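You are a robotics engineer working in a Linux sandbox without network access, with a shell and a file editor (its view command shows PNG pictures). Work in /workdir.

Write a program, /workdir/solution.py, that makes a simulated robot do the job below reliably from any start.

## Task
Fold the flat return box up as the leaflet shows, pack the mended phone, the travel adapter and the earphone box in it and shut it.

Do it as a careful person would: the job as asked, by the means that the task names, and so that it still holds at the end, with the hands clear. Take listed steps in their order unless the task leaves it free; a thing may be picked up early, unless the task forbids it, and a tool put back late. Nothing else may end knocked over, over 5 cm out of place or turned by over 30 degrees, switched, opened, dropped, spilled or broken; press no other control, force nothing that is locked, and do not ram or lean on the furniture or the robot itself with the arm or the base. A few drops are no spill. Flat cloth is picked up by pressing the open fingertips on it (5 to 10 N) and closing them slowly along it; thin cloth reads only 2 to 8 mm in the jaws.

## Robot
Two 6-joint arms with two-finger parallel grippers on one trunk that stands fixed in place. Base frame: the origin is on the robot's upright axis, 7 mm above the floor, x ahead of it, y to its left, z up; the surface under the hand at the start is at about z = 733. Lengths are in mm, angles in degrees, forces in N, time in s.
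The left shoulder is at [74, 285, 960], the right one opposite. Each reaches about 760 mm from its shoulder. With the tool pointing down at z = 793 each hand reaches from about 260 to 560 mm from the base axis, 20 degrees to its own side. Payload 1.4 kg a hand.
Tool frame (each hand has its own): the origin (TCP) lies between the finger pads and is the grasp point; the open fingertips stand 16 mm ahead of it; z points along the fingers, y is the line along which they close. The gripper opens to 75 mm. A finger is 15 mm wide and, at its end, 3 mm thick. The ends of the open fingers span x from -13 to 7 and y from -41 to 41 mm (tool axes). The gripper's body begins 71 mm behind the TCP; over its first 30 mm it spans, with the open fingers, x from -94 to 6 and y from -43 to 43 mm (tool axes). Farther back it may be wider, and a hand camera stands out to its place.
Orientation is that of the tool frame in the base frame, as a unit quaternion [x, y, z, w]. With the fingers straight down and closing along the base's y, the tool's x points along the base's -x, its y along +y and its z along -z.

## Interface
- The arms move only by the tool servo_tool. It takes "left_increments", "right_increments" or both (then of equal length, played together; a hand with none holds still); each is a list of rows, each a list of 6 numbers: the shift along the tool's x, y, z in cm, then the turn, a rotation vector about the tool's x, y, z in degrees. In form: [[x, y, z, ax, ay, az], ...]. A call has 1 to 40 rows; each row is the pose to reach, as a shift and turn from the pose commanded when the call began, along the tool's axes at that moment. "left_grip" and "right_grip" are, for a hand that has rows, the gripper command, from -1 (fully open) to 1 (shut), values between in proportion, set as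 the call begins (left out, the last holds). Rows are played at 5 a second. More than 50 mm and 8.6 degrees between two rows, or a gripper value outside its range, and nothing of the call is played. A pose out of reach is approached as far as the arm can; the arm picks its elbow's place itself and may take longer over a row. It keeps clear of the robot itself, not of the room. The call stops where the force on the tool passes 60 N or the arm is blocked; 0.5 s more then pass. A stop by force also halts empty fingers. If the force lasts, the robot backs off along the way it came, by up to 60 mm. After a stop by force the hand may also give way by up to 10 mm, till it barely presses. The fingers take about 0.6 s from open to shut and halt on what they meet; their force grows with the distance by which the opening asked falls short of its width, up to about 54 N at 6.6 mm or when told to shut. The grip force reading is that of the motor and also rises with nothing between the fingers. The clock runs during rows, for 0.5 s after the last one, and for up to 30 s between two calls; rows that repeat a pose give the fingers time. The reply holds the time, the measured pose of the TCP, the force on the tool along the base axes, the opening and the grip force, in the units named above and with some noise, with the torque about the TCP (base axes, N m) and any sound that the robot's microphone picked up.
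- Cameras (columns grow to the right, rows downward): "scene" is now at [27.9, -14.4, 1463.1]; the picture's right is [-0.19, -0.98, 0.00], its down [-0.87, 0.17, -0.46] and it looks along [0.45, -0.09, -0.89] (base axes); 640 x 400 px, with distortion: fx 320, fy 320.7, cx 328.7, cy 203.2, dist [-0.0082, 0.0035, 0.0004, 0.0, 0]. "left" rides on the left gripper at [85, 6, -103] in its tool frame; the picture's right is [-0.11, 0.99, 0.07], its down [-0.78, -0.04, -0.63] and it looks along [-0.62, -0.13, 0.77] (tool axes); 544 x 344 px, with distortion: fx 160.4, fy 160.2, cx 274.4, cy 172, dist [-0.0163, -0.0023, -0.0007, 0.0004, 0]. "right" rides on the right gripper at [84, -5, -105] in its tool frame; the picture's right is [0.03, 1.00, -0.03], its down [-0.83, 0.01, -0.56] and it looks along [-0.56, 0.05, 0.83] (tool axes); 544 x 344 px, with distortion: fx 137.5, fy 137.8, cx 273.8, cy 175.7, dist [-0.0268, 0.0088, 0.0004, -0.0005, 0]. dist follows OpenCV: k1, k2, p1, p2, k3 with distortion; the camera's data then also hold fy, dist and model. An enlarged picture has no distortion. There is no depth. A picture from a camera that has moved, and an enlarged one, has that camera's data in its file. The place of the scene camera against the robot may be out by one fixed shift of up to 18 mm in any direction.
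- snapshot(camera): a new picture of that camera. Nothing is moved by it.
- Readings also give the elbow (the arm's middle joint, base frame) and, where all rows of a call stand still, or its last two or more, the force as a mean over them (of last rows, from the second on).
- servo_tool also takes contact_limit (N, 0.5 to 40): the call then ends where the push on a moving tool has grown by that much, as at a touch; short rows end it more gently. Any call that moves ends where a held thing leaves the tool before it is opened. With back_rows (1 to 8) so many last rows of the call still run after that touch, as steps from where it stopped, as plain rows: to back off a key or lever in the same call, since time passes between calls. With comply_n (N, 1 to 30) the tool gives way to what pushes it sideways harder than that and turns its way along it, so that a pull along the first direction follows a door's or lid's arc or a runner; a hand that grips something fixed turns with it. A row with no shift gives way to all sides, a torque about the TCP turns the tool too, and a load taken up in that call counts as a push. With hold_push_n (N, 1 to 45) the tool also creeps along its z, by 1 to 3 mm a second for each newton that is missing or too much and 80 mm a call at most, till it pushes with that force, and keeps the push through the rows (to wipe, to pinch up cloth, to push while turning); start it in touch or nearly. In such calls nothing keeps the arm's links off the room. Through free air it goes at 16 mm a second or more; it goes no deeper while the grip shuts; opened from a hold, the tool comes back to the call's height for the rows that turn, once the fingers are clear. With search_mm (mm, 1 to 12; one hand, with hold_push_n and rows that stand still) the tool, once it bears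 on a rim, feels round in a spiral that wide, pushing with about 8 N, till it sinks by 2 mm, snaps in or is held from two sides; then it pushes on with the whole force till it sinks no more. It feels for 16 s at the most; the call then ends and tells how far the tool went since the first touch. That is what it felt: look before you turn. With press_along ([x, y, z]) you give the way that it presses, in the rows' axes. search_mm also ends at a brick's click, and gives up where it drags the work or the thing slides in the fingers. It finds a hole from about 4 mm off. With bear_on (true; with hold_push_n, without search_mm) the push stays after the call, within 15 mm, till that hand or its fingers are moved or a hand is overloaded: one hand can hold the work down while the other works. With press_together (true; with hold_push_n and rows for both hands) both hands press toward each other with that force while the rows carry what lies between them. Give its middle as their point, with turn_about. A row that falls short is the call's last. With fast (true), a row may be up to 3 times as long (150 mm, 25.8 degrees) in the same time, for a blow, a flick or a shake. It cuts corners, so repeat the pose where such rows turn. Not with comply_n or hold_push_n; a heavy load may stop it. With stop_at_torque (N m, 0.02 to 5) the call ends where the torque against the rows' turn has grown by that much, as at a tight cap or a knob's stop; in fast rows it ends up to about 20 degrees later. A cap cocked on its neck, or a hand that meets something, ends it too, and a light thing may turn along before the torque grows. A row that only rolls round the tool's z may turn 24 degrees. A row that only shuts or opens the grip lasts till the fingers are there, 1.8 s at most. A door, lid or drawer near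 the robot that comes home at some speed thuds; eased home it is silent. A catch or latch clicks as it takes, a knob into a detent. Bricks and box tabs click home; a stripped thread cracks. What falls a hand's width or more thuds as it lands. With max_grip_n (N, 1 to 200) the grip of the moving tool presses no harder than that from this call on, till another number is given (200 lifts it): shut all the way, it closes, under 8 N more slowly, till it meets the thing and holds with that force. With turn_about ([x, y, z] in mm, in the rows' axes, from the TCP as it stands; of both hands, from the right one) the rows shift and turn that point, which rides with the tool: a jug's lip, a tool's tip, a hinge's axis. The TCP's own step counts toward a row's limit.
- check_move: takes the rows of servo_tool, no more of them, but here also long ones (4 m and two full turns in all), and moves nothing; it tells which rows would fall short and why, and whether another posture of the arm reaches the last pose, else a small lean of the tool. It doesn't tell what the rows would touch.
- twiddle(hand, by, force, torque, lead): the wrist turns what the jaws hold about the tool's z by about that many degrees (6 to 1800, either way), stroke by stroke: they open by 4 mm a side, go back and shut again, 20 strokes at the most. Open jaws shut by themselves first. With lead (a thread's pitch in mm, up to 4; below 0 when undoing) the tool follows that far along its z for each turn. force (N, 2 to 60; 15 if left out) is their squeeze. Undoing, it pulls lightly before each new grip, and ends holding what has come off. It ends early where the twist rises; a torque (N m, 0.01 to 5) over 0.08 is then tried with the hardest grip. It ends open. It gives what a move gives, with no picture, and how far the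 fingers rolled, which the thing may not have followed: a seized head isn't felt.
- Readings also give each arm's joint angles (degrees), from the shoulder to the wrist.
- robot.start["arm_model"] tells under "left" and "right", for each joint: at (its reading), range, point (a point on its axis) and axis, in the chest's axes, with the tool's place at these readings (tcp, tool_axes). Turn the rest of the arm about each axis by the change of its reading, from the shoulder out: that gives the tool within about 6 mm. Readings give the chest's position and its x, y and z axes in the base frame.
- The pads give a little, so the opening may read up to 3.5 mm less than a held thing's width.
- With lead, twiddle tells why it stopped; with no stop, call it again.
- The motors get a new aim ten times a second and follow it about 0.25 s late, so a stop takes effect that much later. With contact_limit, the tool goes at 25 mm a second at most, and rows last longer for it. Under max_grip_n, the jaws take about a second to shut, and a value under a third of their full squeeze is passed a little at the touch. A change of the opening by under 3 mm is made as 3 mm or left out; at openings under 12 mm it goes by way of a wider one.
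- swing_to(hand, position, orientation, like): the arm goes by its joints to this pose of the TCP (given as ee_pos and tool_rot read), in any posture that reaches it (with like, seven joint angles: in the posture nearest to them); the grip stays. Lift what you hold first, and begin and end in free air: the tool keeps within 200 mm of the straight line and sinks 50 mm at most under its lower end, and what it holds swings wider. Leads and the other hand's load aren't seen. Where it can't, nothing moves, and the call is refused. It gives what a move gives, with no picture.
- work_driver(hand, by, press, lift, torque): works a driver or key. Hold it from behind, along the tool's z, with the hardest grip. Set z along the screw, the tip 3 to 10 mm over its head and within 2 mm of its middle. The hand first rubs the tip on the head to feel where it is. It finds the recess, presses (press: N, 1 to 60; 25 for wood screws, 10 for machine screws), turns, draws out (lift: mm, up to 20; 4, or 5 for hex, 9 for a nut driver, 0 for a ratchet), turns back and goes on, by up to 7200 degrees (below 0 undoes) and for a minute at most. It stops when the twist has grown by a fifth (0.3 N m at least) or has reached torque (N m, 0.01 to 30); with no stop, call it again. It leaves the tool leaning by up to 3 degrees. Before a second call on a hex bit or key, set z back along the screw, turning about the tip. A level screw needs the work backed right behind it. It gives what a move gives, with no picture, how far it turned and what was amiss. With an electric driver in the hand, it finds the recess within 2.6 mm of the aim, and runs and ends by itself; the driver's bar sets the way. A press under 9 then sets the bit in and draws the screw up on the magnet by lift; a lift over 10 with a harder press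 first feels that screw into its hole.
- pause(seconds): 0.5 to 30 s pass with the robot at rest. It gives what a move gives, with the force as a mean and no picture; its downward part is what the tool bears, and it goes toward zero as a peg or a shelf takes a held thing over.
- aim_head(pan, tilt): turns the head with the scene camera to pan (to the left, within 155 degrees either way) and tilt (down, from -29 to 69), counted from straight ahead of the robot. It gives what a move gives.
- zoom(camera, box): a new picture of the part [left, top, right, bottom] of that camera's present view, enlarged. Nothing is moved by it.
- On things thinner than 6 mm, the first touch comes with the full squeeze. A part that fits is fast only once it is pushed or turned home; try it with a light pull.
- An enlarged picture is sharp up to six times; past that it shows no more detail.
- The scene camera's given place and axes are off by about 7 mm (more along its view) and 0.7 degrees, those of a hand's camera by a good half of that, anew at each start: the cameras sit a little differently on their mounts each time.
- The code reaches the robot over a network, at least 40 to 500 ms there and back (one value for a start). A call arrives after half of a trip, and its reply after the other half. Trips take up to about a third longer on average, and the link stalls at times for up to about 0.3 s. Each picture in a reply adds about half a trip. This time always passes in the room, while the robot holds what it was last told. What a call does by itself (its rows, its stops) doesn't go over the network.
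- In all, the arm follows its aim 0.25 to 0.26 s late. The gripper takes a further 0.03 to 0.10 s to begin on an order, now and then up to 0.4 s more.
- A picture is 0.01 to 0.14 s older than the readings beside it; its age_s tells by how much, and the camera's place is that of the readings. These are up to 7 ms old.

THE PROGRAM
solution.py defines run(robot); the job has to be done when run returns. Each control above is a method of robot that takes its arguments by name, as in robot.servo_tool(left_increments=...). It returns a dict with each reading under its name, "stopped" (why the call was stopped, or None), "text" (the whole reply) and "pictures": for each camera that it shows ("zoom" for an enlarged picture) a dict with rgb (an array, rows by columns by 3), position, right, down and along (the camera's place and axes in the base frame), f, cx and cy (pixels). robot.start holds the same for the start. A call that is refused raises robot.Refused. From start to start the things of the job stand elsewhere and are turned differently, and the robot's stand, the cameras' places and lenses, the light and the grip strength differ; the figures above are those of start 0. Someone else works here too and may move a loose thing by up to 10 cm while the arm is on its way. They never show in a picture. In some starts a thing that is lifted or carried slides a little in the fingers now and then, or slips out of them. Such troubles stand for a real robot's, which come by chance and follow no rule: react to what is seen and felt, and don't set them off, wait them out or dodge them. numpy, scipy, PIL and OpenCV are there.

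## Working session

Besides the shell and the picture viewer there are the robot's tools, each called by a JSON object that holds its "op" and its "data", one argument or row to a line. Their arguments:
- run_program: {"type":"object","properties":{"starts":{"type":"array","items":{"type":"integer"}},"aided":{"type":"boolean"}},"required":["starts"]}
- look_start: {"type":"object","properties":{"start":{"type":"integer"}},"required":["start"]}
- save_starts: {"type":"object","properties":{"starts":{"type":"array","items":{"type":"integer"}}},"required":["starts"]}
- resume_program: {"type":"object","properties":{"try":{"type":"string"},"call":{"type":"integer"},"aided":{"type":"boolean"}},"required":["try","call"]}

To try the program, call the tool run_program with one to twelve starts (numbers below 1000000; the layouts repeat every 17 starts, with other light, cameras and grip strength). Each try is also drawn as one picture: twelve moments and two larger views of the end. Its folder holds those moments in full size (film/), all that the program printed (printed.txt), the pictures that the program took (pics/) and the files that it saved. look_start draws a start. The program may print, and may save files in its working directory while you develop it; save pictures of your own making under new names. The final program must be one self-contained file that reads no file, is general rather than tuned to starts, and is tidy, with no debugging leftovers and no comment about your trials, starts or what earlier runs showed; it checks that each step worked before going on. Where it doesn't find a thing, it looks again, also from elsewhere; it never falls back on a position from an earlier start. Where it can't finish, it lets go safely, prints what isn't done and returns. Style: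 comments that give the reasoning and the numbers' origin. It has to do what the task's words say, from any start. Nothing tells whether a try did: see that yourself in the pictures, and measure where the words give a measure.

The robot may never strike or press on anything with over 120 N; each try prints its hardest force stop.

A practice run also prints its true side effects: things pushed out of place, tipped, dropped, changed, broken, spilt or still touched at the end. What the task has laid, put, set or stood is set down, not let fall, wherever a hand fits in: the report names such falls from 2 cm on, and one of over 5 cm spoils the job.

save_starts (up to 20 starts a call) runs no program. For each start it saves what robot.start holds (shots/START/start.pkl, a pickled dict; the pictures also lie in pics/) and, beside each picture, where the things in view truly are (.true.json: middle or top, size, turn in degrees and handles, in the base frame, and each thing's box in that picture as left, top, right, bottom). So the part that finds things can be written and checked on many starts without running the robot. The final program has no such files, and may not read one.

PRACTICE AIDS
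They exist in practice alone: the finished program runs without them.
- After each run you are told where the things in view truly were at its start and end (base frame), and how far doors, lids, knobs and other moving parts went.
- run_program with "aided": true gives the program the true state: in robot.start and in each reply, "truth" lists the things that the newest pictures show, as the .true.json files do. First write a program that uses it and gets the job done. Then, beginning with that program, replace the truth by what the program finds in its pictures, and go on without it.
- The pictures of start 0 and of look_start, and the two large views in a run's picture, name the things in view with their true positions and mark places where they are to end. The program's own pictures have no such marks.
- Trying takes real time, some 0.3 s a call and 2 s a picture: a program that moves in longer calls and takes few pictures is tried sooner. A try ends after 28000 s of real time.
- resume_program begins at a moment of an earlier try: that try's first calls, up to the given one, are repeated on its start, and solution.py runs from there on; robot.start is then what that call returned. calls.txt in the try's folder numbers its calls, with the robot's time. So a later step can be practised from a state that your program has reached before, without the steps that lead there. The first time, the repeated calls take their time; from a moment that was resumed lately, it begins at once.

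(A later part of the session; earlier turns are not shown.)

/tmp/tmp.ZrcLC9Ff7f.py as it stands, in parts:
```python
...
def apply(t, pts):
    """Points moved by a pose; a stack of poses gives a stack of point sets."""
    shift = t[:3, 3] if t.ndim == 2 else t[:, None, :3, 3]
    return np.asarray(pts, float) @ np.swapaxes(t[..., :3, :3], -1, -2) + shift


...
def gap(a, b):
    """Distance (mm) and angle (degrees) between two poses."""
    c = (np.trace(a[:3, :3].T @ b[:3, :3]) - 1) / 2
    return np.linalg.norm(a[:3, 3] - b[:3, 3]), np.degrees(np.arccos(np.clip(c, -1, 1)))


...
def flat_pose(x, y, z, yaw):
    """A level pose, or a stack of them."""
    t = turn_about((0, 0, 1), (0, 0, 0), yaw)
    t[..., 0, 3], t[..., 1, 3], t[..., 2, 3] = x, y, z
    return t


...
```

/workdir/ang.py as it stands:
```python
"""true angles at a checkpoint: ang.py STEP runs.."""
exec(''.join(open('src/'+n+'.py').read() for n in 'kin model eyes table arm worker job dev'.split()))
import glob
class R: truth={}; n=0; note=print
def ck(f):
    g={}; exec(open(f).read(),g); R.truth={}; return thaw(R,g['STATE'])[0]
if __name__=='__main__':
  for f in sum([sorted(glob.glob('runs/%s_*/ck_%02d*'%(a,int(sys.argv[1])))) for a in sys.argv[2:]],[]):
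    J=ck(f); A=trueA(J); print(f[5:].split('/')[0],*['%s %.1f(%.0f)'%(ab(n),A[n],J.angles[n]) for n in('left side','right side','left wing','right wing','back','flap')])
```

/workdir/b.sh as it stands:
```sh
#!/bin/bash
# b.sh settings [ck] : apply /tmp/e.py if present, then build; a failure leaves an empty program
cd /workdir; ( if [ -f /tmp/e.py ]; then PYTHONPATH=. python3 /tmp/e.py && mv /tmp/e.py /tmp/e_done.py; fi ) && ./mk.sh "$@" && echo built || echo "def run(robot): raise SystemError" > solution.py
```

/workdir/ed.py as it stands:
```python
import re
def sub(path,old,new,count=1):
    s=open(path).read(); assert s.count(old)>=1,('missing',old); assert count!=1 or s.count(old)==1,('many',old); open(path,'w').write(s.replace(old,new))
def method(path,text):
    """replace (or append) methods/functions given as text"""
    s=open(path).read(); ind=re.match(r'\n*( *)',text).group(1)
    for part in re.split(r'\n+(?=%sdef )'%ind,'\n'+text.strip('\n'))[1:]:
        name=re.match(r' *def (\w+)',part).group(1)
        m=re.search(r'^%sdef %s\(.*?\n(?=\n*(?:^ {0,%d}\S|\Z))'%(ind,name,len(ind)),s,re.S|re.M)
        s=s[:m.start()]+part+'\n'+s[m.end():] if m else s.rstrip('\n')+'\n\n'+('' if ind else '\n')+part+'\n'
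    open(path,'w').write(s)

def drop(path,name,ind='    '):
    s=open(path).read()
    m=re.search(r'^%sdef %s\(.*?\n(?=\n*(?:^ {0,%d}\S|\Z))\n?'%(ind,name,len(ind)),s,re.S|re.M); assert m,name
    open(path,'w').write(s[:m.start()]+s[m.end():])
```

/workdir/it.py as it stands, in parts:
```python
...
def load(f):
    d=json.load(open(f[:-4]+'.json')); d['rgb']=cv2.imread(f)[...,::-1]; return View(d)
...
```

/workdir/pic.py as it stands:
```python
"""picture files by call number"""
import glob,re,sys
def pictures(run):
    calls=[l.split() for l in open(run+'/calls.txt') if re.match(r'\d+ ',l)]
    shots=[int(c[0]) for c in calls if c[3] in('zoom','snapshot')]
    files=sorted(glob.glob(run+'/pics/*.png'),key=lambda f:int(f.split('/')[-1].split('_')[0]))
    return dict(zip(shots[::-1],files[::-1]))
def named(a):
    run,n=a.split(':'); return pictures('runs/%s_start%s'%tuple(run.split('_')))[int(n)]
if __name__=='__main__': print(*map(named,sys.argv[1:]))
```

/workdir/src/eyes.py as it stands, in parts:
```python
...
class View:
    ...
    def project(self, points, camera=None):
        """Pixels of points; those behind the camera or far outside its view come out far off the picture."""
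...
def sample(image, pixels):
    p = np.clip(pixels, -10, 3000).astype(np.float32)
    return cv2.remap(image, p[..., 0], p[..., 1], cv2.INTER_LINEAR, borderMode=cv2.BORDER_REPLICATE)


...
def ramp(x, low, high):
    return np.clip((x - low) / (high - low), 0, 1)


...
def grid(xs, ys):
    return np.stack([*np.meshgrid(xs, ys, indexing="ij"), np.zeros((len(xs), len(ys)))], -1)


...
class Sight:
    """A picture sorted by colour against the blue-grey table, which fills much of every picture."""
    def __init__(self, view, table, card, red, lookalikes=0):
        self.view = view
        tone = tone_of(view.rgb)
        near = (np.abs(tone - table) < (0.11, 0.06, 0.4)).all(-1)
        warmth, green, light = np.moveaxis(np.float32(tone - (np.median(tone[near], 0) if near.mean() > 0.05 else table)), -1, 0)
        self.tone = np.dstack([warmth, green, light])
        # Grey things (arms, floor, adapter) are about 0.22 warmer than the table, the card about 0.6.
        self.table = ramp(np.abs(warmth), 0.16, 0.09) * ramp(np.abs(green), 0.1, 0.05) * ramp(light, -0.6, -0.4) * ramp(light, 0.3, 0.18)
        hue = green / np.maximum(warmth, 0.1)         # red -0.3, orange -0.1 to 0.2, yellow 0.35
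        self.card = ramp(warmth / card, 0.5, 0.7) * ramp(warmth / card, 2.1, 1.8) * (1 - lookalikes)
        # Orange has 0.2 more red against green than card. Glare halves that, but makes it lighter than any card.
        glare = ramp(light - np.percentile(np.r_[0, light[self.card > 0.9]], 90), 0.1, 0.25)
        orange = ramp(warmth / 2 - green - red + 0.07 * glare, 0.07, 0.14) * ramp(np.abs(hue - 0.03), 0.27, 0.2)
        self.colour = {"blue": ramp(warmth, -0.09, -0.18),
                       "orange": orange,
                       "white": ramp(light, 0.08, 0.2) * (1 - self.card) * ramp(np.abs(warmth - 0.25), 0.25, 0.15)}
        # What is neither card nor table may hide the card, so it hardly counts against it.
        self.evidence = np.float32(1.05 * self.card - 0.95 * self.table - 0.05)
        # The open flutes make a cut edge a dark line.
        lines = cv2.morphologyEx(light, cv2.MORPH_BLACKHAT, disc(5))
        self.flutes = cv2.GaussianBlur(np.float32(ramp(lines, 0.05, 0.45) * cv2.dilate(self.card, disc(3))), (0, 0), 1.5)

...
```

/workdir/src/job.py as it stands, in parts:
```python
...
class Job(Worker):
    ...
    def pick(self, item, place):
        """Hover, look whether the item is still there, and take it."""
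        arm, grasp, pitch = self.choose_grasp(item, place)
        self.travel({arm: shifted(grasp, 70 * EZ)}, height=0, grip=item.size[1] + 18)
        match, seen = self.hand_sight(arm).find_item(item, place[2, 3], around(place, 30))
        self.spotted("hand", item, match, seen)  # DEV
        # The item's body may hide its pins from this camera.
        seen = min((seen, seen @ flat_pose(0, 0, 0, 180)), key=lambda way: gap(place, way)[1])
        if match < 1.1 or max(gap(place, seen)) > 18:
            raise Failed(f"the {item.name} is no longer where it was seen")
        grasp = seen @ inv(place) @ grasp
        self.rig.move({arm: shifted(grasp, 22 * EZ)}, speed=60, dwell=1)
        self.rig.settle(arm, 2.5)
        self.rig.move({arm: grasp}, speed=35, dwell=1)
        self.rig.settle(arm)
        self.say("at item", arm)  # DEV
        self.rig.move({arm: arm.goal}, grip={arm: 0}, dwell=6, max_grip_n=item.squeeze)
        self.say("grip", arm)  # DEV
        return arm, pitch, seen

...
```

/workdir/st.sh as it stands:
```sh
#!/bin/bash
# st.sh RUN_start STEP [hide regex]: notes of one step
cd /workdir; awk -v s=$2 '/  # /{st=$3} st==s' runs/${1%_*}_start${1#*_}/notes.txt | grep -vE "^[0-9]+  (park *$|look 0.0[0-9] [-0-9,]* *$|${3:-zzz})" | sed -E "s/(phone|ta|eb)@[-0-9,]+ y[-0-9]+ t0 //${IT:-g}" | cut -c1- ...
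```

View /workdir/pics/b.png

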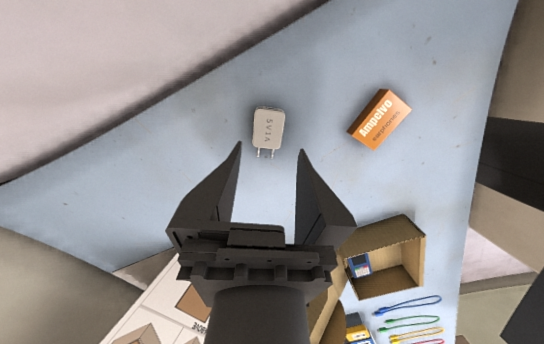

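```bash
cd /workdir && cat src/model.py src/dev.py src/table.py; cat ev.py ev2.py mkitems.py
```

```text
# ---------------------------------------------------------------- the box
# Box frame: origin on the table under the middle of the floor panel, x toward the lid, y to the left, z up.
# The die-cut (mm) was measured in enlarged pictures of the flat blank.
CARD = 3.0
HALF_X, HALF_Y, WALL = 71.5, 91.5, 49.2


def _both_halves(points):
    return points + [(x, -y) for x, y in points[::-1]]


def _panels():
    """name: (parent, a point of the crease, the axis of the fold, the flat outline counter-clockwise)."""
    p = {"floor": (None, None, None, _both_halves([(71.5, 91.5), (-71.5, 91.5)])),
         "front": ("floor", (-71.5, 0), EY, _both_halves([(-71.5, 92.8), (-120.7, 92.8)])),
         "top": ("front", (-120.7, 0), EY, _both_halves([(-120.7, 88.6), (-127.4, 88.6)])),
         "inner": ("top", (-127.4, 0), EY, _both_halves([(-127.4, 88.6), (-174.3, 85.6), (-174.3, 67.5), (-177.3, 65.5),
                                                         (-177.3, 35), (-174.3, 33)])),
         "back": ("floor", (71.5, 0), -EY, _both_halves([(121, 91.5), (71.5, 91.5)])),
         "lid": ("back", (121, 0), -EY, _both_halves([(253.5, 87.2), (121, 87.2)])),
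         "flap": ("lid", (253.5, 0), -EY, _both_halves([(293.5, 72), (253.5, 82)]))}
    for s, side in ((1, "left"), (-1, "right")):
        def half(points):
            return [(x, s * y) for x, y in points][::s]
        p[side + " side"] = ("floor", (0, s * 91.5), s * EX, half([(68.5, 91.5), (68.5, 140.6), (-68.5, 140.6), (-68.5, 91.5)]))
        p[side + " front ear"] = (side + " side", (-68.3, 0), EY,
                                  half([(-68.3, 94.7), (-68.3, 138.5), (-108.3, 138.5), (-128, 128.3), (-128, 94.7)]))
        p[side + " back ear"] = (side + " side", (68.3, 0), -EY,
                                 half([(125.3, 94.8), (125.3, 128.4), (105.7, 138.5), (68.3, 138.5), (68.3, 94.8)]))
        p[side + " wing"] = ("lid", (0, s * 87.2), s * EX,
                             half([(247.3, 87.2), (232.5, 127.7), (172.4, 127.7), (156.6, 120), (143.7, 111.5), (135, 103.5),
                                   (129, 94.5), (127.5, 87.2)]))
    return p


PANELS = _panels()
FOLDS = [n for n in PANELS if n != "floor"]
# Folds that hang on one another.
LID_GROUPS = [("back", "lid", "flap"), ("left wing", "right wing")]
TRAY_GROUPS = [(s + " side", s + " front ear", s + " back ear") for s in ("left", "right")] + [("front", "top", "inner")]
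SLOTS = [[(-67, y0), (-67, y1), (-62.3, y1), (-62.3, y0)] for y0, y1 in ((32, 68.6), (-68.6, -32))]


def panel_poses(angles):
    """Each panel's motion from its place in the flat blank, in the box frame.

    "rock" folds the back crease the other way round: the tray tips up and the back wall stays where it is.
    """
    out = {}
    for name, (parent, point, axis, _) in PANELS.items():
        if parent is None:
            out[name] = turn_about(EY, (HALF_X, 0, CARD / 2), angles.get("rock", 0.0))
        else:
            fold = turn_about(axis, (*point, CARD / 2), angles.get(name, 0.0))
            out[name] = fold if name == "back" else out[parent] @ fold
    return out


def _cut_edges(spacing=4.0):
    """Points along the cut edges of each panel, with their outward normals."""
    out = {}
    outlines = {n: np.array(v[3], np.float32) for n, v in PANELS.items()}
    for name, outline in outlines.items():
        rows = []
        for k, loop in enumerate([outline] + ([np.array(s) for s in SLOTS] if name == "floor" else [])):
            for a, b in zip(loop, np.roll(loop, -1, 0)):
                length = np.linalg.norm(b - a)
                normal = np.array([b[1] - a[1], a[0] - b[0]]) / length
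                count = int((length - 3) / spacing)
                for i in range(count):
                    p = a + (b - a) * (0.5 + (i - (count - 1) / 2) * spacing / length)
                    probe = tuple(float(v) for v in p + 0.8 * normal)
                    if k or all(cv2.pointPolygonTest(o, probe, False) < 0 for o in outlines.values()):
                        rows.append([*p, CARD / 2, *normal, 0])
        out[name] = np.array(rows).reshape(-1, 6)
    return out


CUT_EDGES = _cut_edges()
CORNERS = {name: np.array([(*p, z) for p in panel[3] for z in (0, CARD)]) for name, panel in PANELS.items()}

# Sizes (mm) are those in the pictures and vary by some percent; the adapter's is that of its body.
# share: the part of its outline that shows its colour. squeeze: N, least for the light carton.
Item = namedtuple("Item", "name size colour share squeeze pins match")
PHONE = Item("phone", (111, 46, 17), "blue", 0.25, 22, 0, 1.5)
ADAPTER = Item("travel adapter", (49, 36, 22), "white", 0.6, 22, 17, 1.8)
EARPHONES = Item("earphone box", (64, 44, 20), "orange", 0.6, 10, 0, 1.5)

import pickle, time, traceback, base64, zlib, io, sys
DRY=FINE=SPOIL=False; TRIES=3; LAST=99
class Rec:
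    """dev only: records calls"""
    def __init__(s, robot):
        s.r=robot; s.start=robot.start; s.Refused=robot.Refused; s.log=[]; s.truth={}; s.upd(robot.start); s.txt=[]; s.n=0; s.looks=[]; s.said=''
    def upd(s,r):
        s.seen=set()
        for t in r.get('truth') or []:
            n=t['name'].replace('flat return box ','').replace('flat return box','box'); s.truth[n]=t; s.seen.add(n)
    def __getattr__(s,n):
        f=getattr(s.r,n)
        def g(**k):
            s.n+=1; r=f(**k); s.log.append((n,k,{k:v for k,v in r.items() if k!='pictures'},s.n)); s.upd(r); return r
        return g
    def note(s,*a):
        s.txt.append('%d '%s.n+' '.join(str(np.round(x,1).tolist()).replace(' ','') if isinstance(x,(np.ndarray,float)) else str(x) for x in a))
    def save(s):
        pickle.dump(s.log,open('log.pkl','wb')); pickle.dump(s.looks,open('looks.pkl','wb')); open('notes.txt','w').write('\n'.join(s.txt)+'\n')
TN={'front':'front wall','top':'wall top','inner':'inner wall','back':'back wall','flap':'lid flap','left wing':'left lid wing','right wing':'right lid wing','phone':'mended phone'}
I=lambda v:','.join('%d'%round(x) for x in v)
ab=lambda n:''.join(w[0] for w in n.split()) if ' ' in n else n
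def boxT(J,raw=False):
    b=J.robot.truth['box']; R=rot(EZ,b['yaw']+90); t=np.radians(b['tilt']); T=pose(R,np.array(b['centre'])-R@[71.5*(1-np.cos(t)),0,1.5+71.5*np.sin(t)])
    return T if raw else J.W@T
def trueA(J):
    T=J.robot.truth; A={n:T[TN.get(n,n)]['now'] for n in FOLDS if TN.get(n,n) in T}; A['rock']=T['box']['tilt']; A['back']=A.get('back',0)-A['rock']; return A
def _zero(J):
    if 'box' in J.robot.truth: J.W=J.box@inv(boxT(J,1)); J.robot.note('blank',I(J.box[:3,3]),int(yaw_of(J.box)),'off',I(J.box[:3,3]-boxT(J,1)[:3,3]))
def _say(J,tag,a=None):
    G=J.rig; x=[]
    if hasattr(J,'W'):
        d=inv(J.box)@boxT(J); A=trueA(J); old=J.__dict__.setdefault('_old',{}); ch={n:v for n,v in A.items() if abs(v-old.get(n,0))>2}; old.update(ch)
        off=np.r_[d[:2,3],yaw_of(d)]; x=['%s=%.0f'%(ab(n),v) for n,v in ch.items()]+(['BOX '+I(off)] if abs(off).max()>2.5 else [])
        for it in(PHONE,ADAPTER,EARPHONES):
            t=J.robot.truth.get(TN.get(it.name,it.name))
            if t:
                if np.abs(np.subtract(t['centre'],old.setdefault(it.name,t['centre']))).max()>1: x.append('%s@%s y%d t%d'%(ab(it.name),I(apply(inv(boxT(J,1)),t['centre'])),t['yaw']-yaw_of(boxT(J,1)),t['tilt'])); old[it.name]=t['centre']
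    J.robot.note(' '+tag,*([a.name[0],I(J.tip(a)),'F',I(J.box[:3,:3].T@a.force)]+['w%.0f'%a.width]*int(a.width>1) if a else []),*x,G.heard[J.__dict__.get('_h',0):]); J._h=len(G.heard)
def _saw(J,scene,close,box,angles,folds,guess):
    R=J.robot; aided=hasattr(J,'W'); A=trueA(J) if aided else {}; d=inv(boxT(J) if aided else J.box)@box
    R.looks.append(dict(n=R.n,views=[(s.view.given,s.view.pose) for s in [scene]+close],pal=dict(J.palettes),box0=J.box,guess=guess,folds=folds,box=box,angles=angles,T=boxT(J) if aided else None,A=A))
    bad=aided and (max(abs(d[0,3]),abs(d[1,3]),2*abs(yaw_of(d)))>3 or any(abs(angles[n]-A.get(n,0))>9 for n in folds))
    R.note('LOOK!' if bad else ' look','%.2f'%scene.misfit(box,angles),I([*d[:2,3],yaw_of(d)]),*['%s %.0f'%(ab(n),angles[n])+('/%.0f'%A[n] if n in A else '') for n in folds])
def _spotted(J,tag,item,match,place):
    t=J.robot.truth.get(TN.get(item.name,item.name))
    J.robot.note(' '+tag,ab(item.name),'%.2f'%match,I([*apply(inv(place)@J.W,t['centre'])[:2],(yaw_of(place)-t['yaw']+90)%180-90]) if t else I([*(inv(J.box)@place)[:2,3],yaw_of(inv(J.box)@place)]))
def _trouble(J):
    J.robot.note('AT',*[f.name+':%d'%f.lineno for f in traceback.extract_tb(sys.exc_info()[2])[1:]])
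Worker.say=_say; Worker.saw=_saw; Worker.zero=_zero; Worker.spotted=_spotted; Worker.trouble=_trouble
def freeze(J,i):
    class P(pickle.Pickler):
        def persistent_id(s,o):
            if o is J.robot: return 'robot'
            if isinstance(o,type) and globals().get(o.__name__) is o and o.__name__!='Rotation': return o.__name__
            if isinstance(o,np.ndarray) and o.size>200000: return 'none'
    f=io.BytesIO(); P(f).dump((J,i,J.robot.n,J.robot.truth)); open('ck_%02d_%d.txt'%(i,J.robot.n),'w').write('\nSTATE=%r\n'%base64.b64encode(zlib.compress(f.getvalue())))
def thaw(robot,state):
    class U(pickle.Unpickler):
        def persistent_load(s,n): return robot if n=='robot' else globals().get(n)
    J,i,robot.n,T=U(io.BytesIO(zlib.decompress(base64.b64decode(state)))).load(); robot.truth={**T,**robot.truth}; J.table.__dict__.setdefault('brown',np.uint8(J.table.taken&(PLAN[...,0]>680))); return J,i
def main(robot):
    J,first=thaw(robot,STATE) if 'STATE' in globals() else (Job(robot),0)
    for i,(what,*step) in list(enumerate(J.steps()))[first:]:
        if i>first: freeze(J,i)
        if i>LAST: break
        robot.note(' #',i,step[0].__name__,I([*J.box[:2,3],yaw_of(J.box)]))
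        if J.persist(*step): robot.note('GAVE UP',i,what); break
    else: robot.note('DONE')
    J.release(); J.park(*J.rig.arms); J.zoom(J.box[:3,3]+(30,0,30),180); J.say('end'); freeze(J,i)
def run(robot):
    R=Rec(robot)
    try: main(R)
    except Exception:
        e=sys.exc_info(); R.note('EXC %r '%e[1]+' '.join(f.name+':%d'%f.lineno for f in traceback.extract_tb(e[2])))
    R.save()


# ---------------------------------------------------------------- the table
class Table:
    """Where the table bears the box and where other things stand, from a picture with the arms out of the way."""

    def __init__(self, sight, box):
        self.z = z = box[2, 3]
        bare = cv2.morphologyEx(np.uint8(sight.from_above(cv2.erode(sight.table, disc(1)), z) > 0.5), cv2.MORPH_OPEN, disc(2))
        # The floor may have the table's colour, but the table's dark rim parts them. The blank may cut
        # the top in two, so all parts that reach its middle count, and the hull closes the gaps.
        parts = cv2.connectedComponents(bare, connectivity=4)[1]
        top = np.isin(parts, parts[(bare > 0) & (np.abs(PLAN[..., 0] - 500) < 120) & (np.abs(PLAN[..., 1]) < 430)])
        self.top = cv2.fillConvexPoly(np.zeros_like(bare), cv2.convexHull(cv2.findNonZero(np.uint8(top))), 1)
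        self.brown = cv2.dilate(np.uint8((sight.from_above(sight.card, z) > 0.3) & self.beside(sight, box, {})), disc(2))
        self.note_things(sight, box, {})

    def beside(self, sight, box, angles):
        return sight.from_above(cv2.dilate(sight.box_mask(box, angles), disc(3)), self.z) < 0.5

    def note_things(self, sight, box, angles):
        self.taken = (cv2.erode(self.top, disc(3)) > 0) & (sight.from_above(sight.table, self.z) < 0.3) & self.beside(sight, box, angles)
        # Card that shows beside the model is the box's own.
        self.taken &= (sight.from_above(sight.card, self.z) < 0.3) | (self.brown > 0)

    def lookalikes(self, view):
        """Where, in an enlarged picture, other things have the card's colour, as the leaflet's drawings have."""
        rows, columns = np.array([0, 0, 200, 200]), np.array([0, 300, 0, 300])
        warp = cv2.getPerspectiveTransform(np.float32([columns, rows]).T, np.float32(view.project(PLAN[rows, columns] + self.z * EZ)))
        return cv2.warpPerspective(self.brown, warp, view.rgb.shape[1::-1])

    def clash(self, yaw):
        """For each place of the box: how much the blank, with 35 mm round it for the fingers, covers other things."""
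        depth = np.max([depth_in(yaw, *part) for part in ((-128, 125, 141), (-177, 268, 88), (135, 245, 128), (-30, 35, 168))], 0)
        return summed(self.taken, np.clip(1 + depth / 35, 0, 2) ** 3)

    def station(self, x, borne, yaw=0):
        """The clear place nearest to x ahead, with the point so far beyond the box's middle (borne) over the table."""
        off_top = summed(1 - self.top, depth_in(0, borne - 3, borne + 3, 70) > 0)
        ahead = PLAN[..., 0] - x          # too near is worse than too far: the hands would meet the shoulder plate
        cost = self.clash(yaw) + 100 * off_top + (ahead / np.where(ahead > 0, 2, 0.5)) ** 2 + ((PLAN[..., 1] + 5) / 8) ** 2
        return flat_pose(*PLAN[np.unravel_index(cost.argmin(), cost.shape)][:2], self.z, yaw)

    def room(self, point):
        """How far a point is from other things and from the table's rim."""
        return np.linalg.norm(PLAN[self.taken | (self.top == 0)][:, :2] - point[:2], axis=1).min()

    def between_ends(self, points):
        """Whether points keep 35 mm from the table's ends, where a wall may stand."""
        return all(self.top[np.linalg.norm(PLAN[..., :2] - (np.clip(x, 400, 650), y), axis=-1) < 35].all() for x, y, _ in points)
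"""ev.py [filter] : item fits on stored pictures; worst go to pics/a.png"""
from it import *
from multiprocessing import Pool
D=[o for o in pickle.load(open('items.pkl','rb')) if eval(sys.argv[1] if sys.argv[1:] else '1',dict(o)) and o['tilt']<8]
def one(o):
    v=load(o['f']); v.pose=o['pose']; s=Sight(v,*o['pal']); it=IT[o['it']]; z=o['box'][2,3]+3*(o['kind']=='in box')
    where=(np.abs(apply(inv(o['box']),PLAN)[...,:2])<(HALF_X,HALF_Y)).all(-1) if o['kind']=='in box' else around(pose(p=o['c']),30)
    t0=time.process_time(); m,p=s.find_item(it,z,where); t0=time.process_time()-t0
    true=flat_pose(*o['c'][:2],z,o['yaw'])@pose(p=(-it.pins/2*o['size'][0]/65,0,0)); d=inv(true)@p; y=yaw_of(d); y=y if it.pins else (y+90)%180-90
    im=np.ascontiguousarray(np.uint8(v.rgb[...,::-1])); cl=np.uint8(255*np.dstack([s.table,s.card,s.colour[it.colour]])); l,w,h=it.size
    cv2.polylines(im,[np.int32(v.project(apply(p,[(l/2,w/2,h),(l/2+it.pins/3,0,h),(l/2,-w/2,h),(-l/2,-w/2,h),(-l/2,w/2,h)])))],True,(0,0,255),1)
    c=o['c']; px=v.project(c+65*np.r_[np.eye(3),-np.eye(3)]); r=min(600,int(np.ptp(px,axis=0).max())); u=tuple(map(float,v.project(c)))
    return m,d[0,3],d[1,3],y,t0,np.vstack([cv2.resize(cv2.getRectSubPix(x,(r,r),u),(190,190),interpolation=cv2.INTER_CUBIC) for x in(im,cl)])
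cv2.setNumThreads(1)
Rs=Pool(2).map(one,D)
for k in sorted({(o['it'],o['kind']) for o in D}):
    a=np.array([r[:5] for r,o in zip(Rs,D) if (o['it'],o['kind'])==k]); flip=np.abs(a[:,3])>90; a[:,3]=(a[:,3]+90)%180-90
    print(*k,len(a),'min match %.2f'%a[:,0].min(),'mean',I(a[:,1:4].mean(0)),'rms',np.round(np.sqrt((a[:,1:4]**2).mean(0)),1),'max',I(np.abs(a[:,1:4]).max(0)),'flips',flip.sum(),'t %.1f'%a[:,4].mean())
bad=sorted(zip(Rs,D),key=lambda x:-max(abs(x[0][1]),abs(x[0][2]),abs(x[0][3]) if x[1]['kind']!='hand' else abs((x[0][3]+90)%180-90)))[:8]
print(*[o['id']+' '+I(r[1:4]) for r,o in bad],sep=' | '); cv2.imwrite('pics/a.png',np.hstack([r[5] for r,o in bad]))
from it import *
D=[o for o in pickle.load(open('items.pkl','rb')) if o['kind']=='in box' and abs(o['c'][1]-o['box'][1,3])<100]
res={}
for o in D:
    v=load(o['f']); v.pose=o['pose']; s=Sight(v,*o['pal']); z=o['box'][2,3]+3
    where=(np.abs(apply(inv(o['box']),PLAN)[...,:2])<(HALF_X,HALF_Y)).all(-1)
    if o['it']=='eb' and sys.argv[1:]:
        top=sample(s.tone,v.project(apply(flat_pose(*o['c'][:2],z+20,o['yaw']),grid(np.arange(-25,25),np.arange(-17,17))))); fl=sample(s.tone,v.project(apply(o['box'],grid(np.arange(20,50),np.arange(-80,-62))+3*EZ)))
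        print(o['id'],'top',np.round(np.median(top,(0,1)),2),'floor',np.round(np.median(fl,(0,1)),2),'pal',np.round(o['pal'][1:],2),'card light',np.round(np.percentile(s.tone[...,2][s.card>.9],(50,90)),2))
    for k in {'phone':('phone','ta','eb'),'ta':('ta','eb'),'eb':('eb','ta','phone')}[o['it']]:
        res.setdefault((k,'present' if k==o['it'] or o['it']=='eb' else 'absent'),[]).append(s.find_item(IT[k],z,where)[0])
for k,a in sorted(res.items()): print(*k,np.round(np.sort(a)[:4] if k[1]=='present' else np.sort(a)[-4:],2))
from it import *
out=[]
for run in sorted(glob.glob('runs/*')):
    try: L=open(run+'/notes.txt').read()
    except: continue
    hits=re.findall(r'^(\d+)  (closer|hand|in box) (phone|ta|eb) ',L,re.M)
    if not hits: continue
    cks=glob.glob(run+'/ck_1[3-6]*')
    try: J=ck(cks[0]); log=pickle.load(open(run+'/log.pkl','rb'))
    except Exception as e: print(run,'skip',repr(e)[:40]); continue
    for n,kind,it in hits:
        try:
            _,s,T=sight(run,int(n),J,log); t=T[TN.get(IT[it].name,IT[it].name)]
        except Exception as e: print(run,n,repr(e)[:50]); break
        f=pictures(run)[int(n)]; cam=f[:-4].split('_')[-1].replace('zoom','scene')
        out.append(dict(id=run[5:].replace('start','')+':'+n,kind=kind,it=it,f=f,pose=s.view.pose,pal=J.palettes[cam],c=apply(J.W,t['centre']),yaw=t['yaw']+yaw_of(J.W),size=t['size'],tilt=t['tilt'],box=[l['box'] for l in pickle.load(open(run+'/looks.pkl','rb')) if l['n']<=int(n)][-1]))
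pickle.dump(out,open('items.pkl','wb'))
from collections import Counter; print(Counter((o['kind'],o['it']) for o in out), len({o['id'].split(':')[0].split('_')[1] for o in out}))
```

```bash
cd /workdir && python3 mkitems.py | tail -1; cat > ev3.py <<'E'
from it import *
D=[o for o in pickle.load(open('items.pkl','rb')) if o['it']=='ta' and o['tilt']<8 and (o['kind']!='in box' or abs(o['c'][1]-o['box'][1,3])<100)]
res={}
for o in D:
    v=load(o['f']); v.pose=o['pose']; s=Sight(v,*o['pal']); z=o['box'][2,3]+3*(o['kind']=='in box')
    top=sample(s.tone,v.project(apply(flat_pose(*o['c'][:2],z+22,o['yaw']),grid(np.arange(-28,10),np.arange(-14,14)))))
    res.setdefault(o['kind'],{})[o['id'].split(':')[0].split('_')[1]]=np.r_[np.median(top,(0,1)),o['pal'][1]]
for k,a in res.items():
    print(k,' '.join('%s:%.2f/%.2f/%.2f'%(n,v[0],v[2],v[3]) for n,v in sorted(a.items(),key=lambda x:x[1][2])))
E
python3 ev3.py
```

```text
Counter({('hand', 'ta'): 23, ('in box', 'ta'): 22, ('hand', 'phone'): 18, ('in box', 'phone'): 18, ('in box', 'eb'): 15, ('closer', 'ta'): 15, ('hand', 'eb'): 13, ('closer', 'phone'): 10, ('closer', 'eb'): 7}) 16
hand 68:0.24/-0.01/0.56 70:0.21/0.12/0.64 57:0.18/0.15/0.53 21:0.21/0.19/0.61 77:0.23/0.25/0.68 52:0.07/0.31/0.70 59:0.17/0.33/0.60 71:0.19/0.33/0.78 66:0.20/0.37/0.66 72:0.22/0.37/0.72 61:0.21/0.39/0.65 39:0.20/0.42/0.62 58:0.17/0.43/0.61 35:0.24/0.44/0.61 34:0.23/0.44/0.65 27:0.21/0.44/0.65
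in box 21:0.18/0.26/0.54 70:0.20/0.27/0.62 59:0.15/0.30/0.58 57:0.18/0.31/0.60 77:0.18/0.34/0.60 58:0.09/0.35/0.56 71:0.16/0.41/0.75 61:0.22/0.43/0.69 39:0.20/0.44/0.63 35:0.22/0.48/0.58 66:0.09/0.50/0.61 72:0.18/0.51/0.63 27:0.16/0.53/0.57 34:0.22/0.59/0.68
closer 68:0.17/0.23/0.53 70:0.21/0.29/0.62 59:0.16/0.33/0.58 57:0.20/0.33/0.60 77:0.21/0.35/0.60 58:0.10/0.38/0.56 71:0.20/0.42/0.75 52:0.16/0.45/0.65 61:0.23/0.48/0.69 72:0.20/0.50/0.63
```

```bash
cd /workdir && cat > /tmp/e.py <<'E'
from ed import *
sub('src/eyes.py','"white": ramp(light, 0.08, 0.2) * (1 - self.card) *','"white": ramp(light, -0.1, 0.12) * (1 - self.table) * (1 - self.card) *')
sub('src/job.py','if match < 1.1 or max(gap(place, seen)) > 18:','if match < 0.85 or max(gap(place, seen)) > 18:')
E
./b.sh "" ; python3 ev.py "it=='ta' and (kind!='in box' or abs(c[1]-box[1,3])<100)"; python3 ev2.py; ls *.py | tr '\n' ' '; grep -l "find_item" *.py
```

```text
built
ta closer 15 min match 1.89 mean 0,1,0 rms [1.1 1.7 0.7] max 2,4,2 flips 0 t 0.7
ta hand 23 min match 1.38 mean -1,0,0 rms [2.1 1.8 1.2] max 4,3,3 flips 1 t 0.6
ta in box 16 min match 1.78 mean 0,0,0 rms [0.6 1.6 1.2] max 2,2,3 flips 0 t 0.7
110_70:363 -4,1,1 | 110_71:344 4,2,1 | 103_59:348 -1,4,0 | 101_66:366 -3,0,180 | 094_35:330 -2,3,0 | 103_59:350 1,3,-1 | 101_66:336 -3,-3,-1 | 103_58:349 3,1,-1
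eb absent [0.67 0.7  0.75 0.84]
eb present [1.69 1.72 1.73 1.73]
phone present [1.72 1.72 1.72 1.77]
ta absent [0.61 0.63 0.65 0.67]
ta present [1.74 1.74 1.78 1.79]
an1.py ang.py cal1.py cal2.py cal3.py cal4.py cal5.py dry.py ed.py ev.py ev2.py ev3.py f.py f2.py geo.py it.py lay.py lg.py lk.py lk2.py lk3.py mkitems.py mont.py mv.py off.py ortho.py pic.py pin.py q.py reach.py recal.py scan.py side.py solution.py stops.py t.py t1.py t2.py t3.py t4.py t5.py t6.py tips.py tr.py dry.py
ev.py
ev2.py
it.py
solution.py
t3.py
t5.py
```

```bash
cd /workdir && cat src/arm.py; ./st.sh 110_73 0 | head -30
```

```text
# ---------------------------------------------------------------- arms
DOWN = np.diag([-1.0, 1.0, -1.0])            # fingers straight down, closing along y
TIP = np.array([0.0, 0.0, 16.0])             # the fingertips in the tool frame
OPEN = 75.0
# The joints act as springs (N m per radian): a lead of J^T F / stiffness gives the force F within a fifth.
STIFFNESS = np.array([80, 80, 80, 10, 10, 10.0])
# Degrees by which a joint trails its aim through friction; first guess, refined from each free move.
FRICTION = np.array([0.3, 1.15, 0.9, 0.7, 0.55, 0.55])
# Expected size of the reading's errors: joint zeros (degrees), place of the arm's foot (mm), camera mount
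# (mm, degrees) and sag (degrees per N m).
ERROR_SIZE = np.r_[[1, 1, 1, 4, 3, 3], [20] * 3, [3] * 3, [0.4] * 3, [0.01, 0.15, 0.15, 0.7, 1, 0.1]]
ERROR_MEAN = np.r_[np.zeros(15), [0, 0.06, 0.05, 0.5, 0.9, 0]]


class Failed(Exception):
    """A step that could not be done."""


class Arm:
    """One arm: maps true poses to the motors' readings, and keeps track of what it was told."""

    adrift = False       # after a stop the commanded pose is known only to some millimetres

    def __init__(self, name, start):
        self.name = name
        self.sign = 1 if name == "left" else -1
        self.kin = Kinematics(start["arm_model"][name], np.array(start["chest position"]))
        self.errors = ERROR_MEAN.copy()
        self.sightings = []
        self.read(start)
        self.mount = inv(self.reading) @ View(start["pictures"][name]).given
        self.commanded = self.reading
        self.q_goal = self.q.copy()
        self.slide = np.zeros(6)             # -1..1: the way each joint last moved
        self.push = np.zeros(3)              # force that the fingertips are asked to exert
        self.trim = np.zeros(6)
        self.lag_sums = np.tile(np.diag([3.0, 6.0]), (6, 1, 1)), np.c_[3.0 * FRICTION, np.zeros(6)]

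    def read(self, reply):
        self.reading = pose(Rotation.from_quat(reply[self.name + "_tool_rot"]).as_matrix(), reply[self.name + "_ee_pos"])
        q = np.array(reply[self.name + "_joint angles"], float)[REAL]
        # The angles are rounded to 0.1 degrees; the position reading is finer.
        t, j = self.kin.jacobian(q)
        j = np.radians(j[:3])
        self.q = q + j.T @ np.linalg.solve(j @ j.T + 3 * np.eye(3), self.reading[:3, 3] - t[:3, 3])
        self.force = np.array(reply[self.name + "_force"], float)
        self.width = float(reply[self.name + "_width"])

    def gravity(self, q):
        """Rough torque of the arm's own weight on each joint (N m); only its shape matters."""
        t, p, a = self.kin.chain(q)
        centres = np.array([p[0], (p[1] + p[2]) / 2, (p[2] + p[3]) / 2, p[4], p[5], apply(t, (-44, 0, -95))])
        mass = np.array([0, 1.5, 1.0, 0.45, 0.4, 0.6])
        moment = np.cumsum((centres * mass[:, None])[::-1], 0)[::-1] - p * np.cumsum(mass[::-1])[::-1, None]
        return 0.00981 * (moment[:, 0] * a[:, 1] - moment[:, 1] * a[:, 0])

    def true_pose(self, q, errors=None, load=None):
        e = self.errors if errors is None else errors
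        t = self.kin.forward(q + e[:6] + e[15:] * (self.gravity(q) if load is None else load))
        t[:3, 3] += e[6:9]
        return t

    def solve(self, target, near=None):
        """Motor angles that truly put the tool at the target, or None."""
        near = self.q_goal if near is None else near
        q = self.kin.inverse(pose(target[:3, :3], target[:3, 3] - self.errors[6:9]), near + self.errors[:6])
        return None if q is None else q - self.errors[:6] - self.errors[15:] * self.gravity(q - self.errors[:6])

    def reach(self, target, near):
        """Like solve, but far out the fingers point outward as much as it takes to keep the elbow bent."""
        tip = apply(target, TIP)
        across = np.cross(tip - self.kin.point[0], EZ)
        for tilt in np.arange(0, 40, 1.5):
            q = self.solve(turn_about(across, tip, tilt) @ target, near)
            if q is not None and q[2] > 38:
                return q
        return None

    def margin(self, q):
        """Degrees to the nearest joint stop, by the reading or in truth."""
        return -90.0 if q is None else min(self.kin.margin(q), self.kin.margin(q + self.errors[:6]))

    @property
    def now(self):
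        return self.true_pose(self.q)

    @property
    def goal(self):
        return self.true_pose(self.q_goal)

    def stay(self):
        """Take the place where the arm has come to rest as its goal."""
        self.q_goal = self.q.copy()
        return self.now

    def camera(self, q):
        return self.true_pose(q) @ self.mount @ twist(self.errors[9:15])

    def lag(self):
        """Per joint: degrees lost to friction, and a constant lag."""
        return np.linalg.solve(self.lag_sums[0], self.lag_sums[1][..., None])[..., 0].T

    def friction_scale(self, q):
        """The shoulder's friction grows with its load, by about 8 percent per N m."""
        scale = np.ones(6)
        scale[1] = 1 + 0.08 * (abs(self.gravity(q)[1]) - 10)
        return scale

    def levers(self, q):
        """Metres that the fingertips move for a radian of each joint."""
        t, j = self.kin.jacobian(q)
        return (j[:3] + np.cross(j[3:].T, t[:3, :3] @ TIP).T) / 1000

    def aim(self, q, push):
        """Take q as the next goal; returns the pose to command so that the arm gets there despite friction."""
        self.slide = np.clip(self.slide + (q - self.q_goal) / 0.15, -1, 1)
        self.q_goal, self.push = q, push
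        friction, constant = self.lag()
        self.q_aim = q + friction * self.friction_scale(q) * self.slide + constant + self.trim \
            + np.degrees(push @ self.levers(q) / STIFFNESS)
        self.q_aim = np.clip(self.q_aim, self.kin.range[:, 0] + 0.7, self.kin.range[:, 1] - 0.7)
        return self.kin.forward(self.q_aim)

    def learn_friction(self, moved):
        """After a move through free air, what the joints still lack is their friction."""
        x = np.c_[self.slide * self.friction_scale(self.q), np.ones(6)]
        use = moved & (np.abs(self.q - self.q_goal) < 1.2)
        self.lag_sums[0][use] += (x[:, :, None] * x[:, None, :])[use]
        self.lag_sums[1][use] += (x * (self.q_aim - self.q)[:, None])[use]

    def calibrate(self):
        """Fit the errors to all sightings (motor angles, true camera pose, its covariance)."""
        loads = [self.gravity(s[0]) for s in self.sightings]
        # The joints' play (about 0.7 mm, 0.15 degrees at the camera) adds to each picture's own uncertainty.
        play = np.diag([0.7] * 3 + [0.15] * 3) ** 2
        white = [np.linalg.inv(np.linalg.cholesky(s[2] + play)) for s in self.sightings]

        def residuals(z):
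            e = ERROR_MEAN + z * ERROR_SIZE
            mount = self.mount @ twist(e[9:15])
            d = [inv(s[1]) @ self.true_pose(s[0], e, g) @ mount for s, g in zip(self.sightings, loads)]
            return np.array([w @ np.r_[t[:3, 3], np.degrees(cv2.Rodrigues(t[:3, :3])[0].ravel())] for w, t in zip(white, d)])

        z = (self.errors - ERROR_MEAN) / ERROR_SIZE
        for turn in range(5):
            r = residuals(z)
            weight = np.repeat(1 / (1 + (r ** 2).sum(1) / (1e6 if turn < 2 else 30)), 6)
            j = np.stack([(residuals(z + 0.01 * e) - r).ravel() / 0.01 for e in np.eye(len(z))], 1)
            z = z - np.linalg.solve(j.T @ (j * weight[:, None]) + np.eye(len(z)), j.T @ (weight * r.ravel()) + z)
        self.errors = ERROR_MEAN + z * ERROR_SIZE
        return np.sqrt((residuals(z) ** 2).mean(1))


class Rig:
    """Both arms and the cameras."""

    carrying = False

    def __init__(self, robot):
        self.robot = robot
        self.left, self.right = Arm("left", robot.start), Arm("right", robot.start)
        self.arms = (self.left, self.right)
        self.heard = ""

    def other(self, arm):
        return self.right if arm is self.left else self.left

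    def take(self, reply):
        for arm in self.arms:
            arm.read(reply)
        self.heard += " ".join(line for line in reply["text"].splitlines() if "sound" in line or "hear" in line)

    def play(self, aims, grips=None, **options):
        """Send one commanded pose per row for each arm named."""
        while aims:
            count = min(40, max(len(rows) for rows in aims.values()))
            call = dict(options)
            for arm, rows in aims.items():
                rows = (rows + rows[-1:] * count)[:count]
                steps = [inv(arm.commanded) @ t for t in rows]
                call[arm.name + "_increments"] = [np.r_[t[:3, 3] / 10, np.degrees(rotvec_of(t[:3, :3]))].tolist() for t in steps]
                if grips and arm in grips:
                    call[arm.name + "_grip"] = float(np.clip(1 - 2 * grips[arm] / OPEN, -1, 1))
                if any(d > 48 or a > 8.3 for d, a in map(gap, [arm.commanded] + rows, rows)):
                    call["fast"] = True      # friction leads that change sign can lengthen a row
                arm.commanded = rows[-1]
            reply = self.robot.servo_tool(**call)
            self.take(reply)
            if not reply["stopped"] and not any("out of reach" in key for key in reply):
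                aims = {arm: rows[count:] for arm, rows in aims.items() if len(rows) > count}
                continue
            # Any stop makes both arms take their measured poses as their commands.
            self.left.adrift = self.right.adrift = True
            if "left the tool" in str(reply["stopped"]) and not self.carrying:
                # Card that only slid between the jaws counts as a lost load: go on from that row.
                row = int((re.findall(r"row (\d+)", reply["stopped"]) or [count])[0]) - 1
                rest = {arm: aims.get(arm, [])[row:] or [arm.commanded] for arm in self.arms}
                aims = {arm: [blend(arm.reading, rows[0], s) for s in (0.25, 0.5, 0.75)] + rows for arm, rows in rest.items()}
                for arm in self.arms:
                    arm.commanded = arm.reading
                continue
            self.robot.note("STOP", reply["stopped"], [reply[k] for k in reply if "out of reach" in k])  # DEV
            for arm in self.arms:
                arm.commanded, arm.q_goal, arm.push = arm.reading, arm.q.copy(), np.zeros(3)
            raise Failed(f"a move was cut short: {reply['stopped'] or 'out of reach'}")

    def move(self, paths, speed=110.0, push=None, grip=None, dwell=0, free=False, roughly=False, **options):
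        """Move arms through true poses at so many mm/s. paths, push and grip are dicts by arm.

        push is one force, or one for each pose of the path; it stays until another is given.
        """
        aims, moved = {}, {}
        for arm, path in paths.items():
            path = [path] if isinstance(path, np.ndarray) else list(path)
            forces = np.broadcast_to(np.asarray((push or {}).get(arm, arm.push), float), (len(path), 3))
            rows, a, fa, q = [], arm.goal, arm.push, arm.q_goal
            for b, fb in zip(path, forces):
                distance, angle = gap(a, b)
                n = max(1, int(np.ceil(max(distance / (speed / 5), angle / 5, np.linalg.norm(fb - fa) / 4) - 0.01)))
                steps = np.arange(1.0, n + 1)
                if b is path[-1] and distance / n > 12:      # the soft arm overshoots a sudden halt
                    steps = np.r_[steps[:-1], n - 0.5, n - 0.2, n - 0.06, n]
                for s in steps / n:
                    q = arm.reach(blend(a, b, s), q)
                    # On the way, a joint may wait at its stop; the roll may fall a tenth short, since it doesn't move the tips.
                    if q is None or arm.kin.margin(q * (1, 1, 1, 1, 1, 0.9)) < (0 if s == 1 and b is path[-1] and not roughly else -20):
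                        raise Failed(f"the {arm.name} arm cannot reach a pose")
                    rows.append((q, fa + (fb - fa) * s))
                a, fa = b, fb
            aims[arm] = rows
        for arm, rows in aims.items():
            track = np.array([arm.q_goal] + [r[0] for r in rows])
            arm.trim = np.where(np.abs(track - track[0]).max(0) > 2, 0, arm.trim)
            last = track[-1] - track[max(0, len(track) - 4)]
            moved[arm] = (np.abs(last) > 1) & ((track[-1] - track[-2]) * np.sign(last) > 0.2)
            aims[arm] = [arm.aim(*r) for r in rows + rows[-1:] * dwell]
        self.play(aims, grip, **options)
        if free:
            for arm in aims:
                arm.learn_friction(moved[arm])

    def insist(self, arms, extra, axes=(1, 1, 1)):
        """Push up to 5 N harder along the axes until the fingertips are at their goals; extra keeps what was added."""
        for _ in range(2):
            lack = {arm: (apply(arm.goal, TIP) - apply(arm.now, TIP)) * axes for arm in arms}
            if max(map(np.linalg.norm, lack.values())) < 4:
                return
            more = {arm: np.clip(extra[arm] + 0.2 * lack[arm], -5, 5) for arm in arms}      # an arm gives 0.28 N a mm
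            self.move({arm: arm.goal for arm in arms}, push={arm: arm.push + more[arm] - extra[arm] for arm in arms}, dwell=1)
            extra.update(more)

    def follow(self, arm, goal, more=0):
        """Work against springs in a short step: add to the push what it takes to bring the fingertips to the goal."""
        for _ in range(3):
            self.move({arm: goal}, push={arm: arm.push + more}, speed=35)
            lack = apply(arm.goal, TIP) - apply(arm.now, TIP)
            if np.linalg.norm(lack) < 2.5:
                return
            levers = arm.levers(arm.q)
            more = np.clip(np.linalg.solve(levers / STIFFNESS @ levers.T, 0.8 * lack / 1000), -1.5, 1.5)

    def settle(self, arm, within=1.5):
        """In free air: nudge the joints that rest off their goal."""
        for _ in range(3):
            if np.linalg.norm(apply(arm.now, TIP) - apply(arm.goal, TIP)) < within:
                return
            lack = arm.q_goal - arm.q
            off = np.abs(lack) > np.array([0.1, 0.1, 0.12, 0.25, 0.25, 0.5])
            same = off & (np.sign(lack) == arm.slide)
            arm.trim = np.where(same, np.clip(arm.trim + lack, -1, 1), np.where(off, 0, arm.trim))
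            arm.slide = np.where(off, np.sign(lack), arm.slide)
            # A joint at rest holds half as much again as a sliding one: one row of extra lead breaks it loose.
            kick = 0.5 * FRICTION * arm.slide * off
            last = arm.aim(arm.q_goal, arm.push)
            self.play({arm: [arm.kin.forward(arm.q_aim + kick), last, last]})

    def hand_view(self, arm, box=None):
        """A picture of the hand's camera, placed by the calibrated arm."""
        if box is None:
            view = View(self.robot.snapshot(camera=arm.name)["pictures"][arm.name])
        else:
            view = View(self.robot.zoom(camera=arm.name, box=box)["pictures"]["zoom"])
        q = arm.kin.inverse(view.given @ inv(arm.mount), arm.q)
        view.q = arm.q if q is None else q
        view.pose = arm.camera(view.q)
        return view

    def anchor(self, arm):
        """In free air: rows are relative, so restate the commanded pose by the one call that takes it whole."""
        try:
            self.take(self.robot.swing_to(hand=arm.name, position=arm.commanded[:3, 3].tolist(), like=np.insert(arm.q, 2, 0).tolist(),
                                          orientation=Rotation.from_matrix(arm.commanded[:3, :3]).as_quat().tolist()))
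            arm.adrift = False
        except self.robot.Refused:
            self.robot.note("ANCHOR REFUSED")  # DEV
            pass
0  # 0 square_up 430,-50,0
5 blank 369,8,754 -22 off 5,0,11
11 left [1.1,0.8,0.5] [-0.2,-0.2,0.3,2.1,1.5,-2.4,18.4,-7.2,8.6]
18 right [0.8,0.7,0.3] [-0.1,-0.1,0.6,3.3,0.1,-1.2,26.8,0.2,9.0]
24  squeeze l -1,144,-4 F -2,10,5 BOX 4,7,-1 
24  squeeze r 2,-132,1 F 0,-9,3 BOX 4,7,-1 
27  shoved l -3,139,-3 F 0,7,3 BOX 3,2,-1 
27  shoved r 0,-137,0 F -2,-5,1 BOX 3,2,-1 
33 blank 435,-14,755 0 off 5,0,11
49 left [0.8,1.1,0.5,0.8,1.3,2.0,0.6,1.0] [-0.3,-0.5,0.0,3.0,1.4,-2.5,16.1,-7.5,4.7]
66 right [0.9,0.9,0.5,0.4,1.0,4.2,0.7,0.8] [-0.1,-0.7,0.3,4.2,-0.1,-1.2,26.2,1.8,4.9]
```

```bash
cd /workdir && ls runs/110_start73/ck*; cat tips.py; python3 tips.py runs/110_start73 runs/110_start73/ck_01_68.txt 69 81; python3 tips.py runs/110_start70 $(ls runs/110_start70/ck_01*) 60 85 | tail -22
```

```text
runs/110_start73/ck_01_158.txt
runs/110_start73/ck_01_68.txt
"""tips.py RUN CKFILE a b: both tips (box frame of the checkpoint) per call"""
import sys,pickle
from ang import *
r=sys.argv[1].split('_'); J=ck(sys.argv[2]); J=J[0] if isinstance(J,tuple) else J
for n,k,rep,i in pickle.load(open(f'runs/{r[0]}_start{r[1]}/log.pkl','rb')):
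    if int(sys.argv[3])<=i<=int(sys.argv[4]) and 'left_ee_pos' in rep and n=='servo_tool':
        for a in J.rig.arms: a.read(rep)
        print(i,*[f'{a.name[0]} {I(J.tip(a))} F {I(a.force)} q {I(a.q)} |' for a in J.rig.arms])Traceback (most recent call last):
  File "/workdir/tips.py", line 5, in <module>
    for n,k,rep,i in pickle.load(open(f'runs/{r[0]}_start{r[1]}/log.pkl','rb')):
                                 ~~~~^^^^^^^^^^^^^^^^^^^^^^^^^^^^^^^^^^^^^^^^^
FileNotFoundError: [Errno 2] No such file or directory: 'runs/runs/110_startstart73/log.pkl'
Traceback (most recent call last):
  File "/workdir/tips.py", line 5, in <module>
    for n,k,rep,i in pickle.load(open(f'runs/{r[0]}_start{r[1]}/log.pkl','rb')):
                                 ~~~~^^^^^^^^^^^^^^^^^^^^^^^^^^^^^^^^^^^^^^^^^
FileNotFoundError: [Errno 2] No such file or directory: 'runs/runs/110_startstart70/log.pkl'
```

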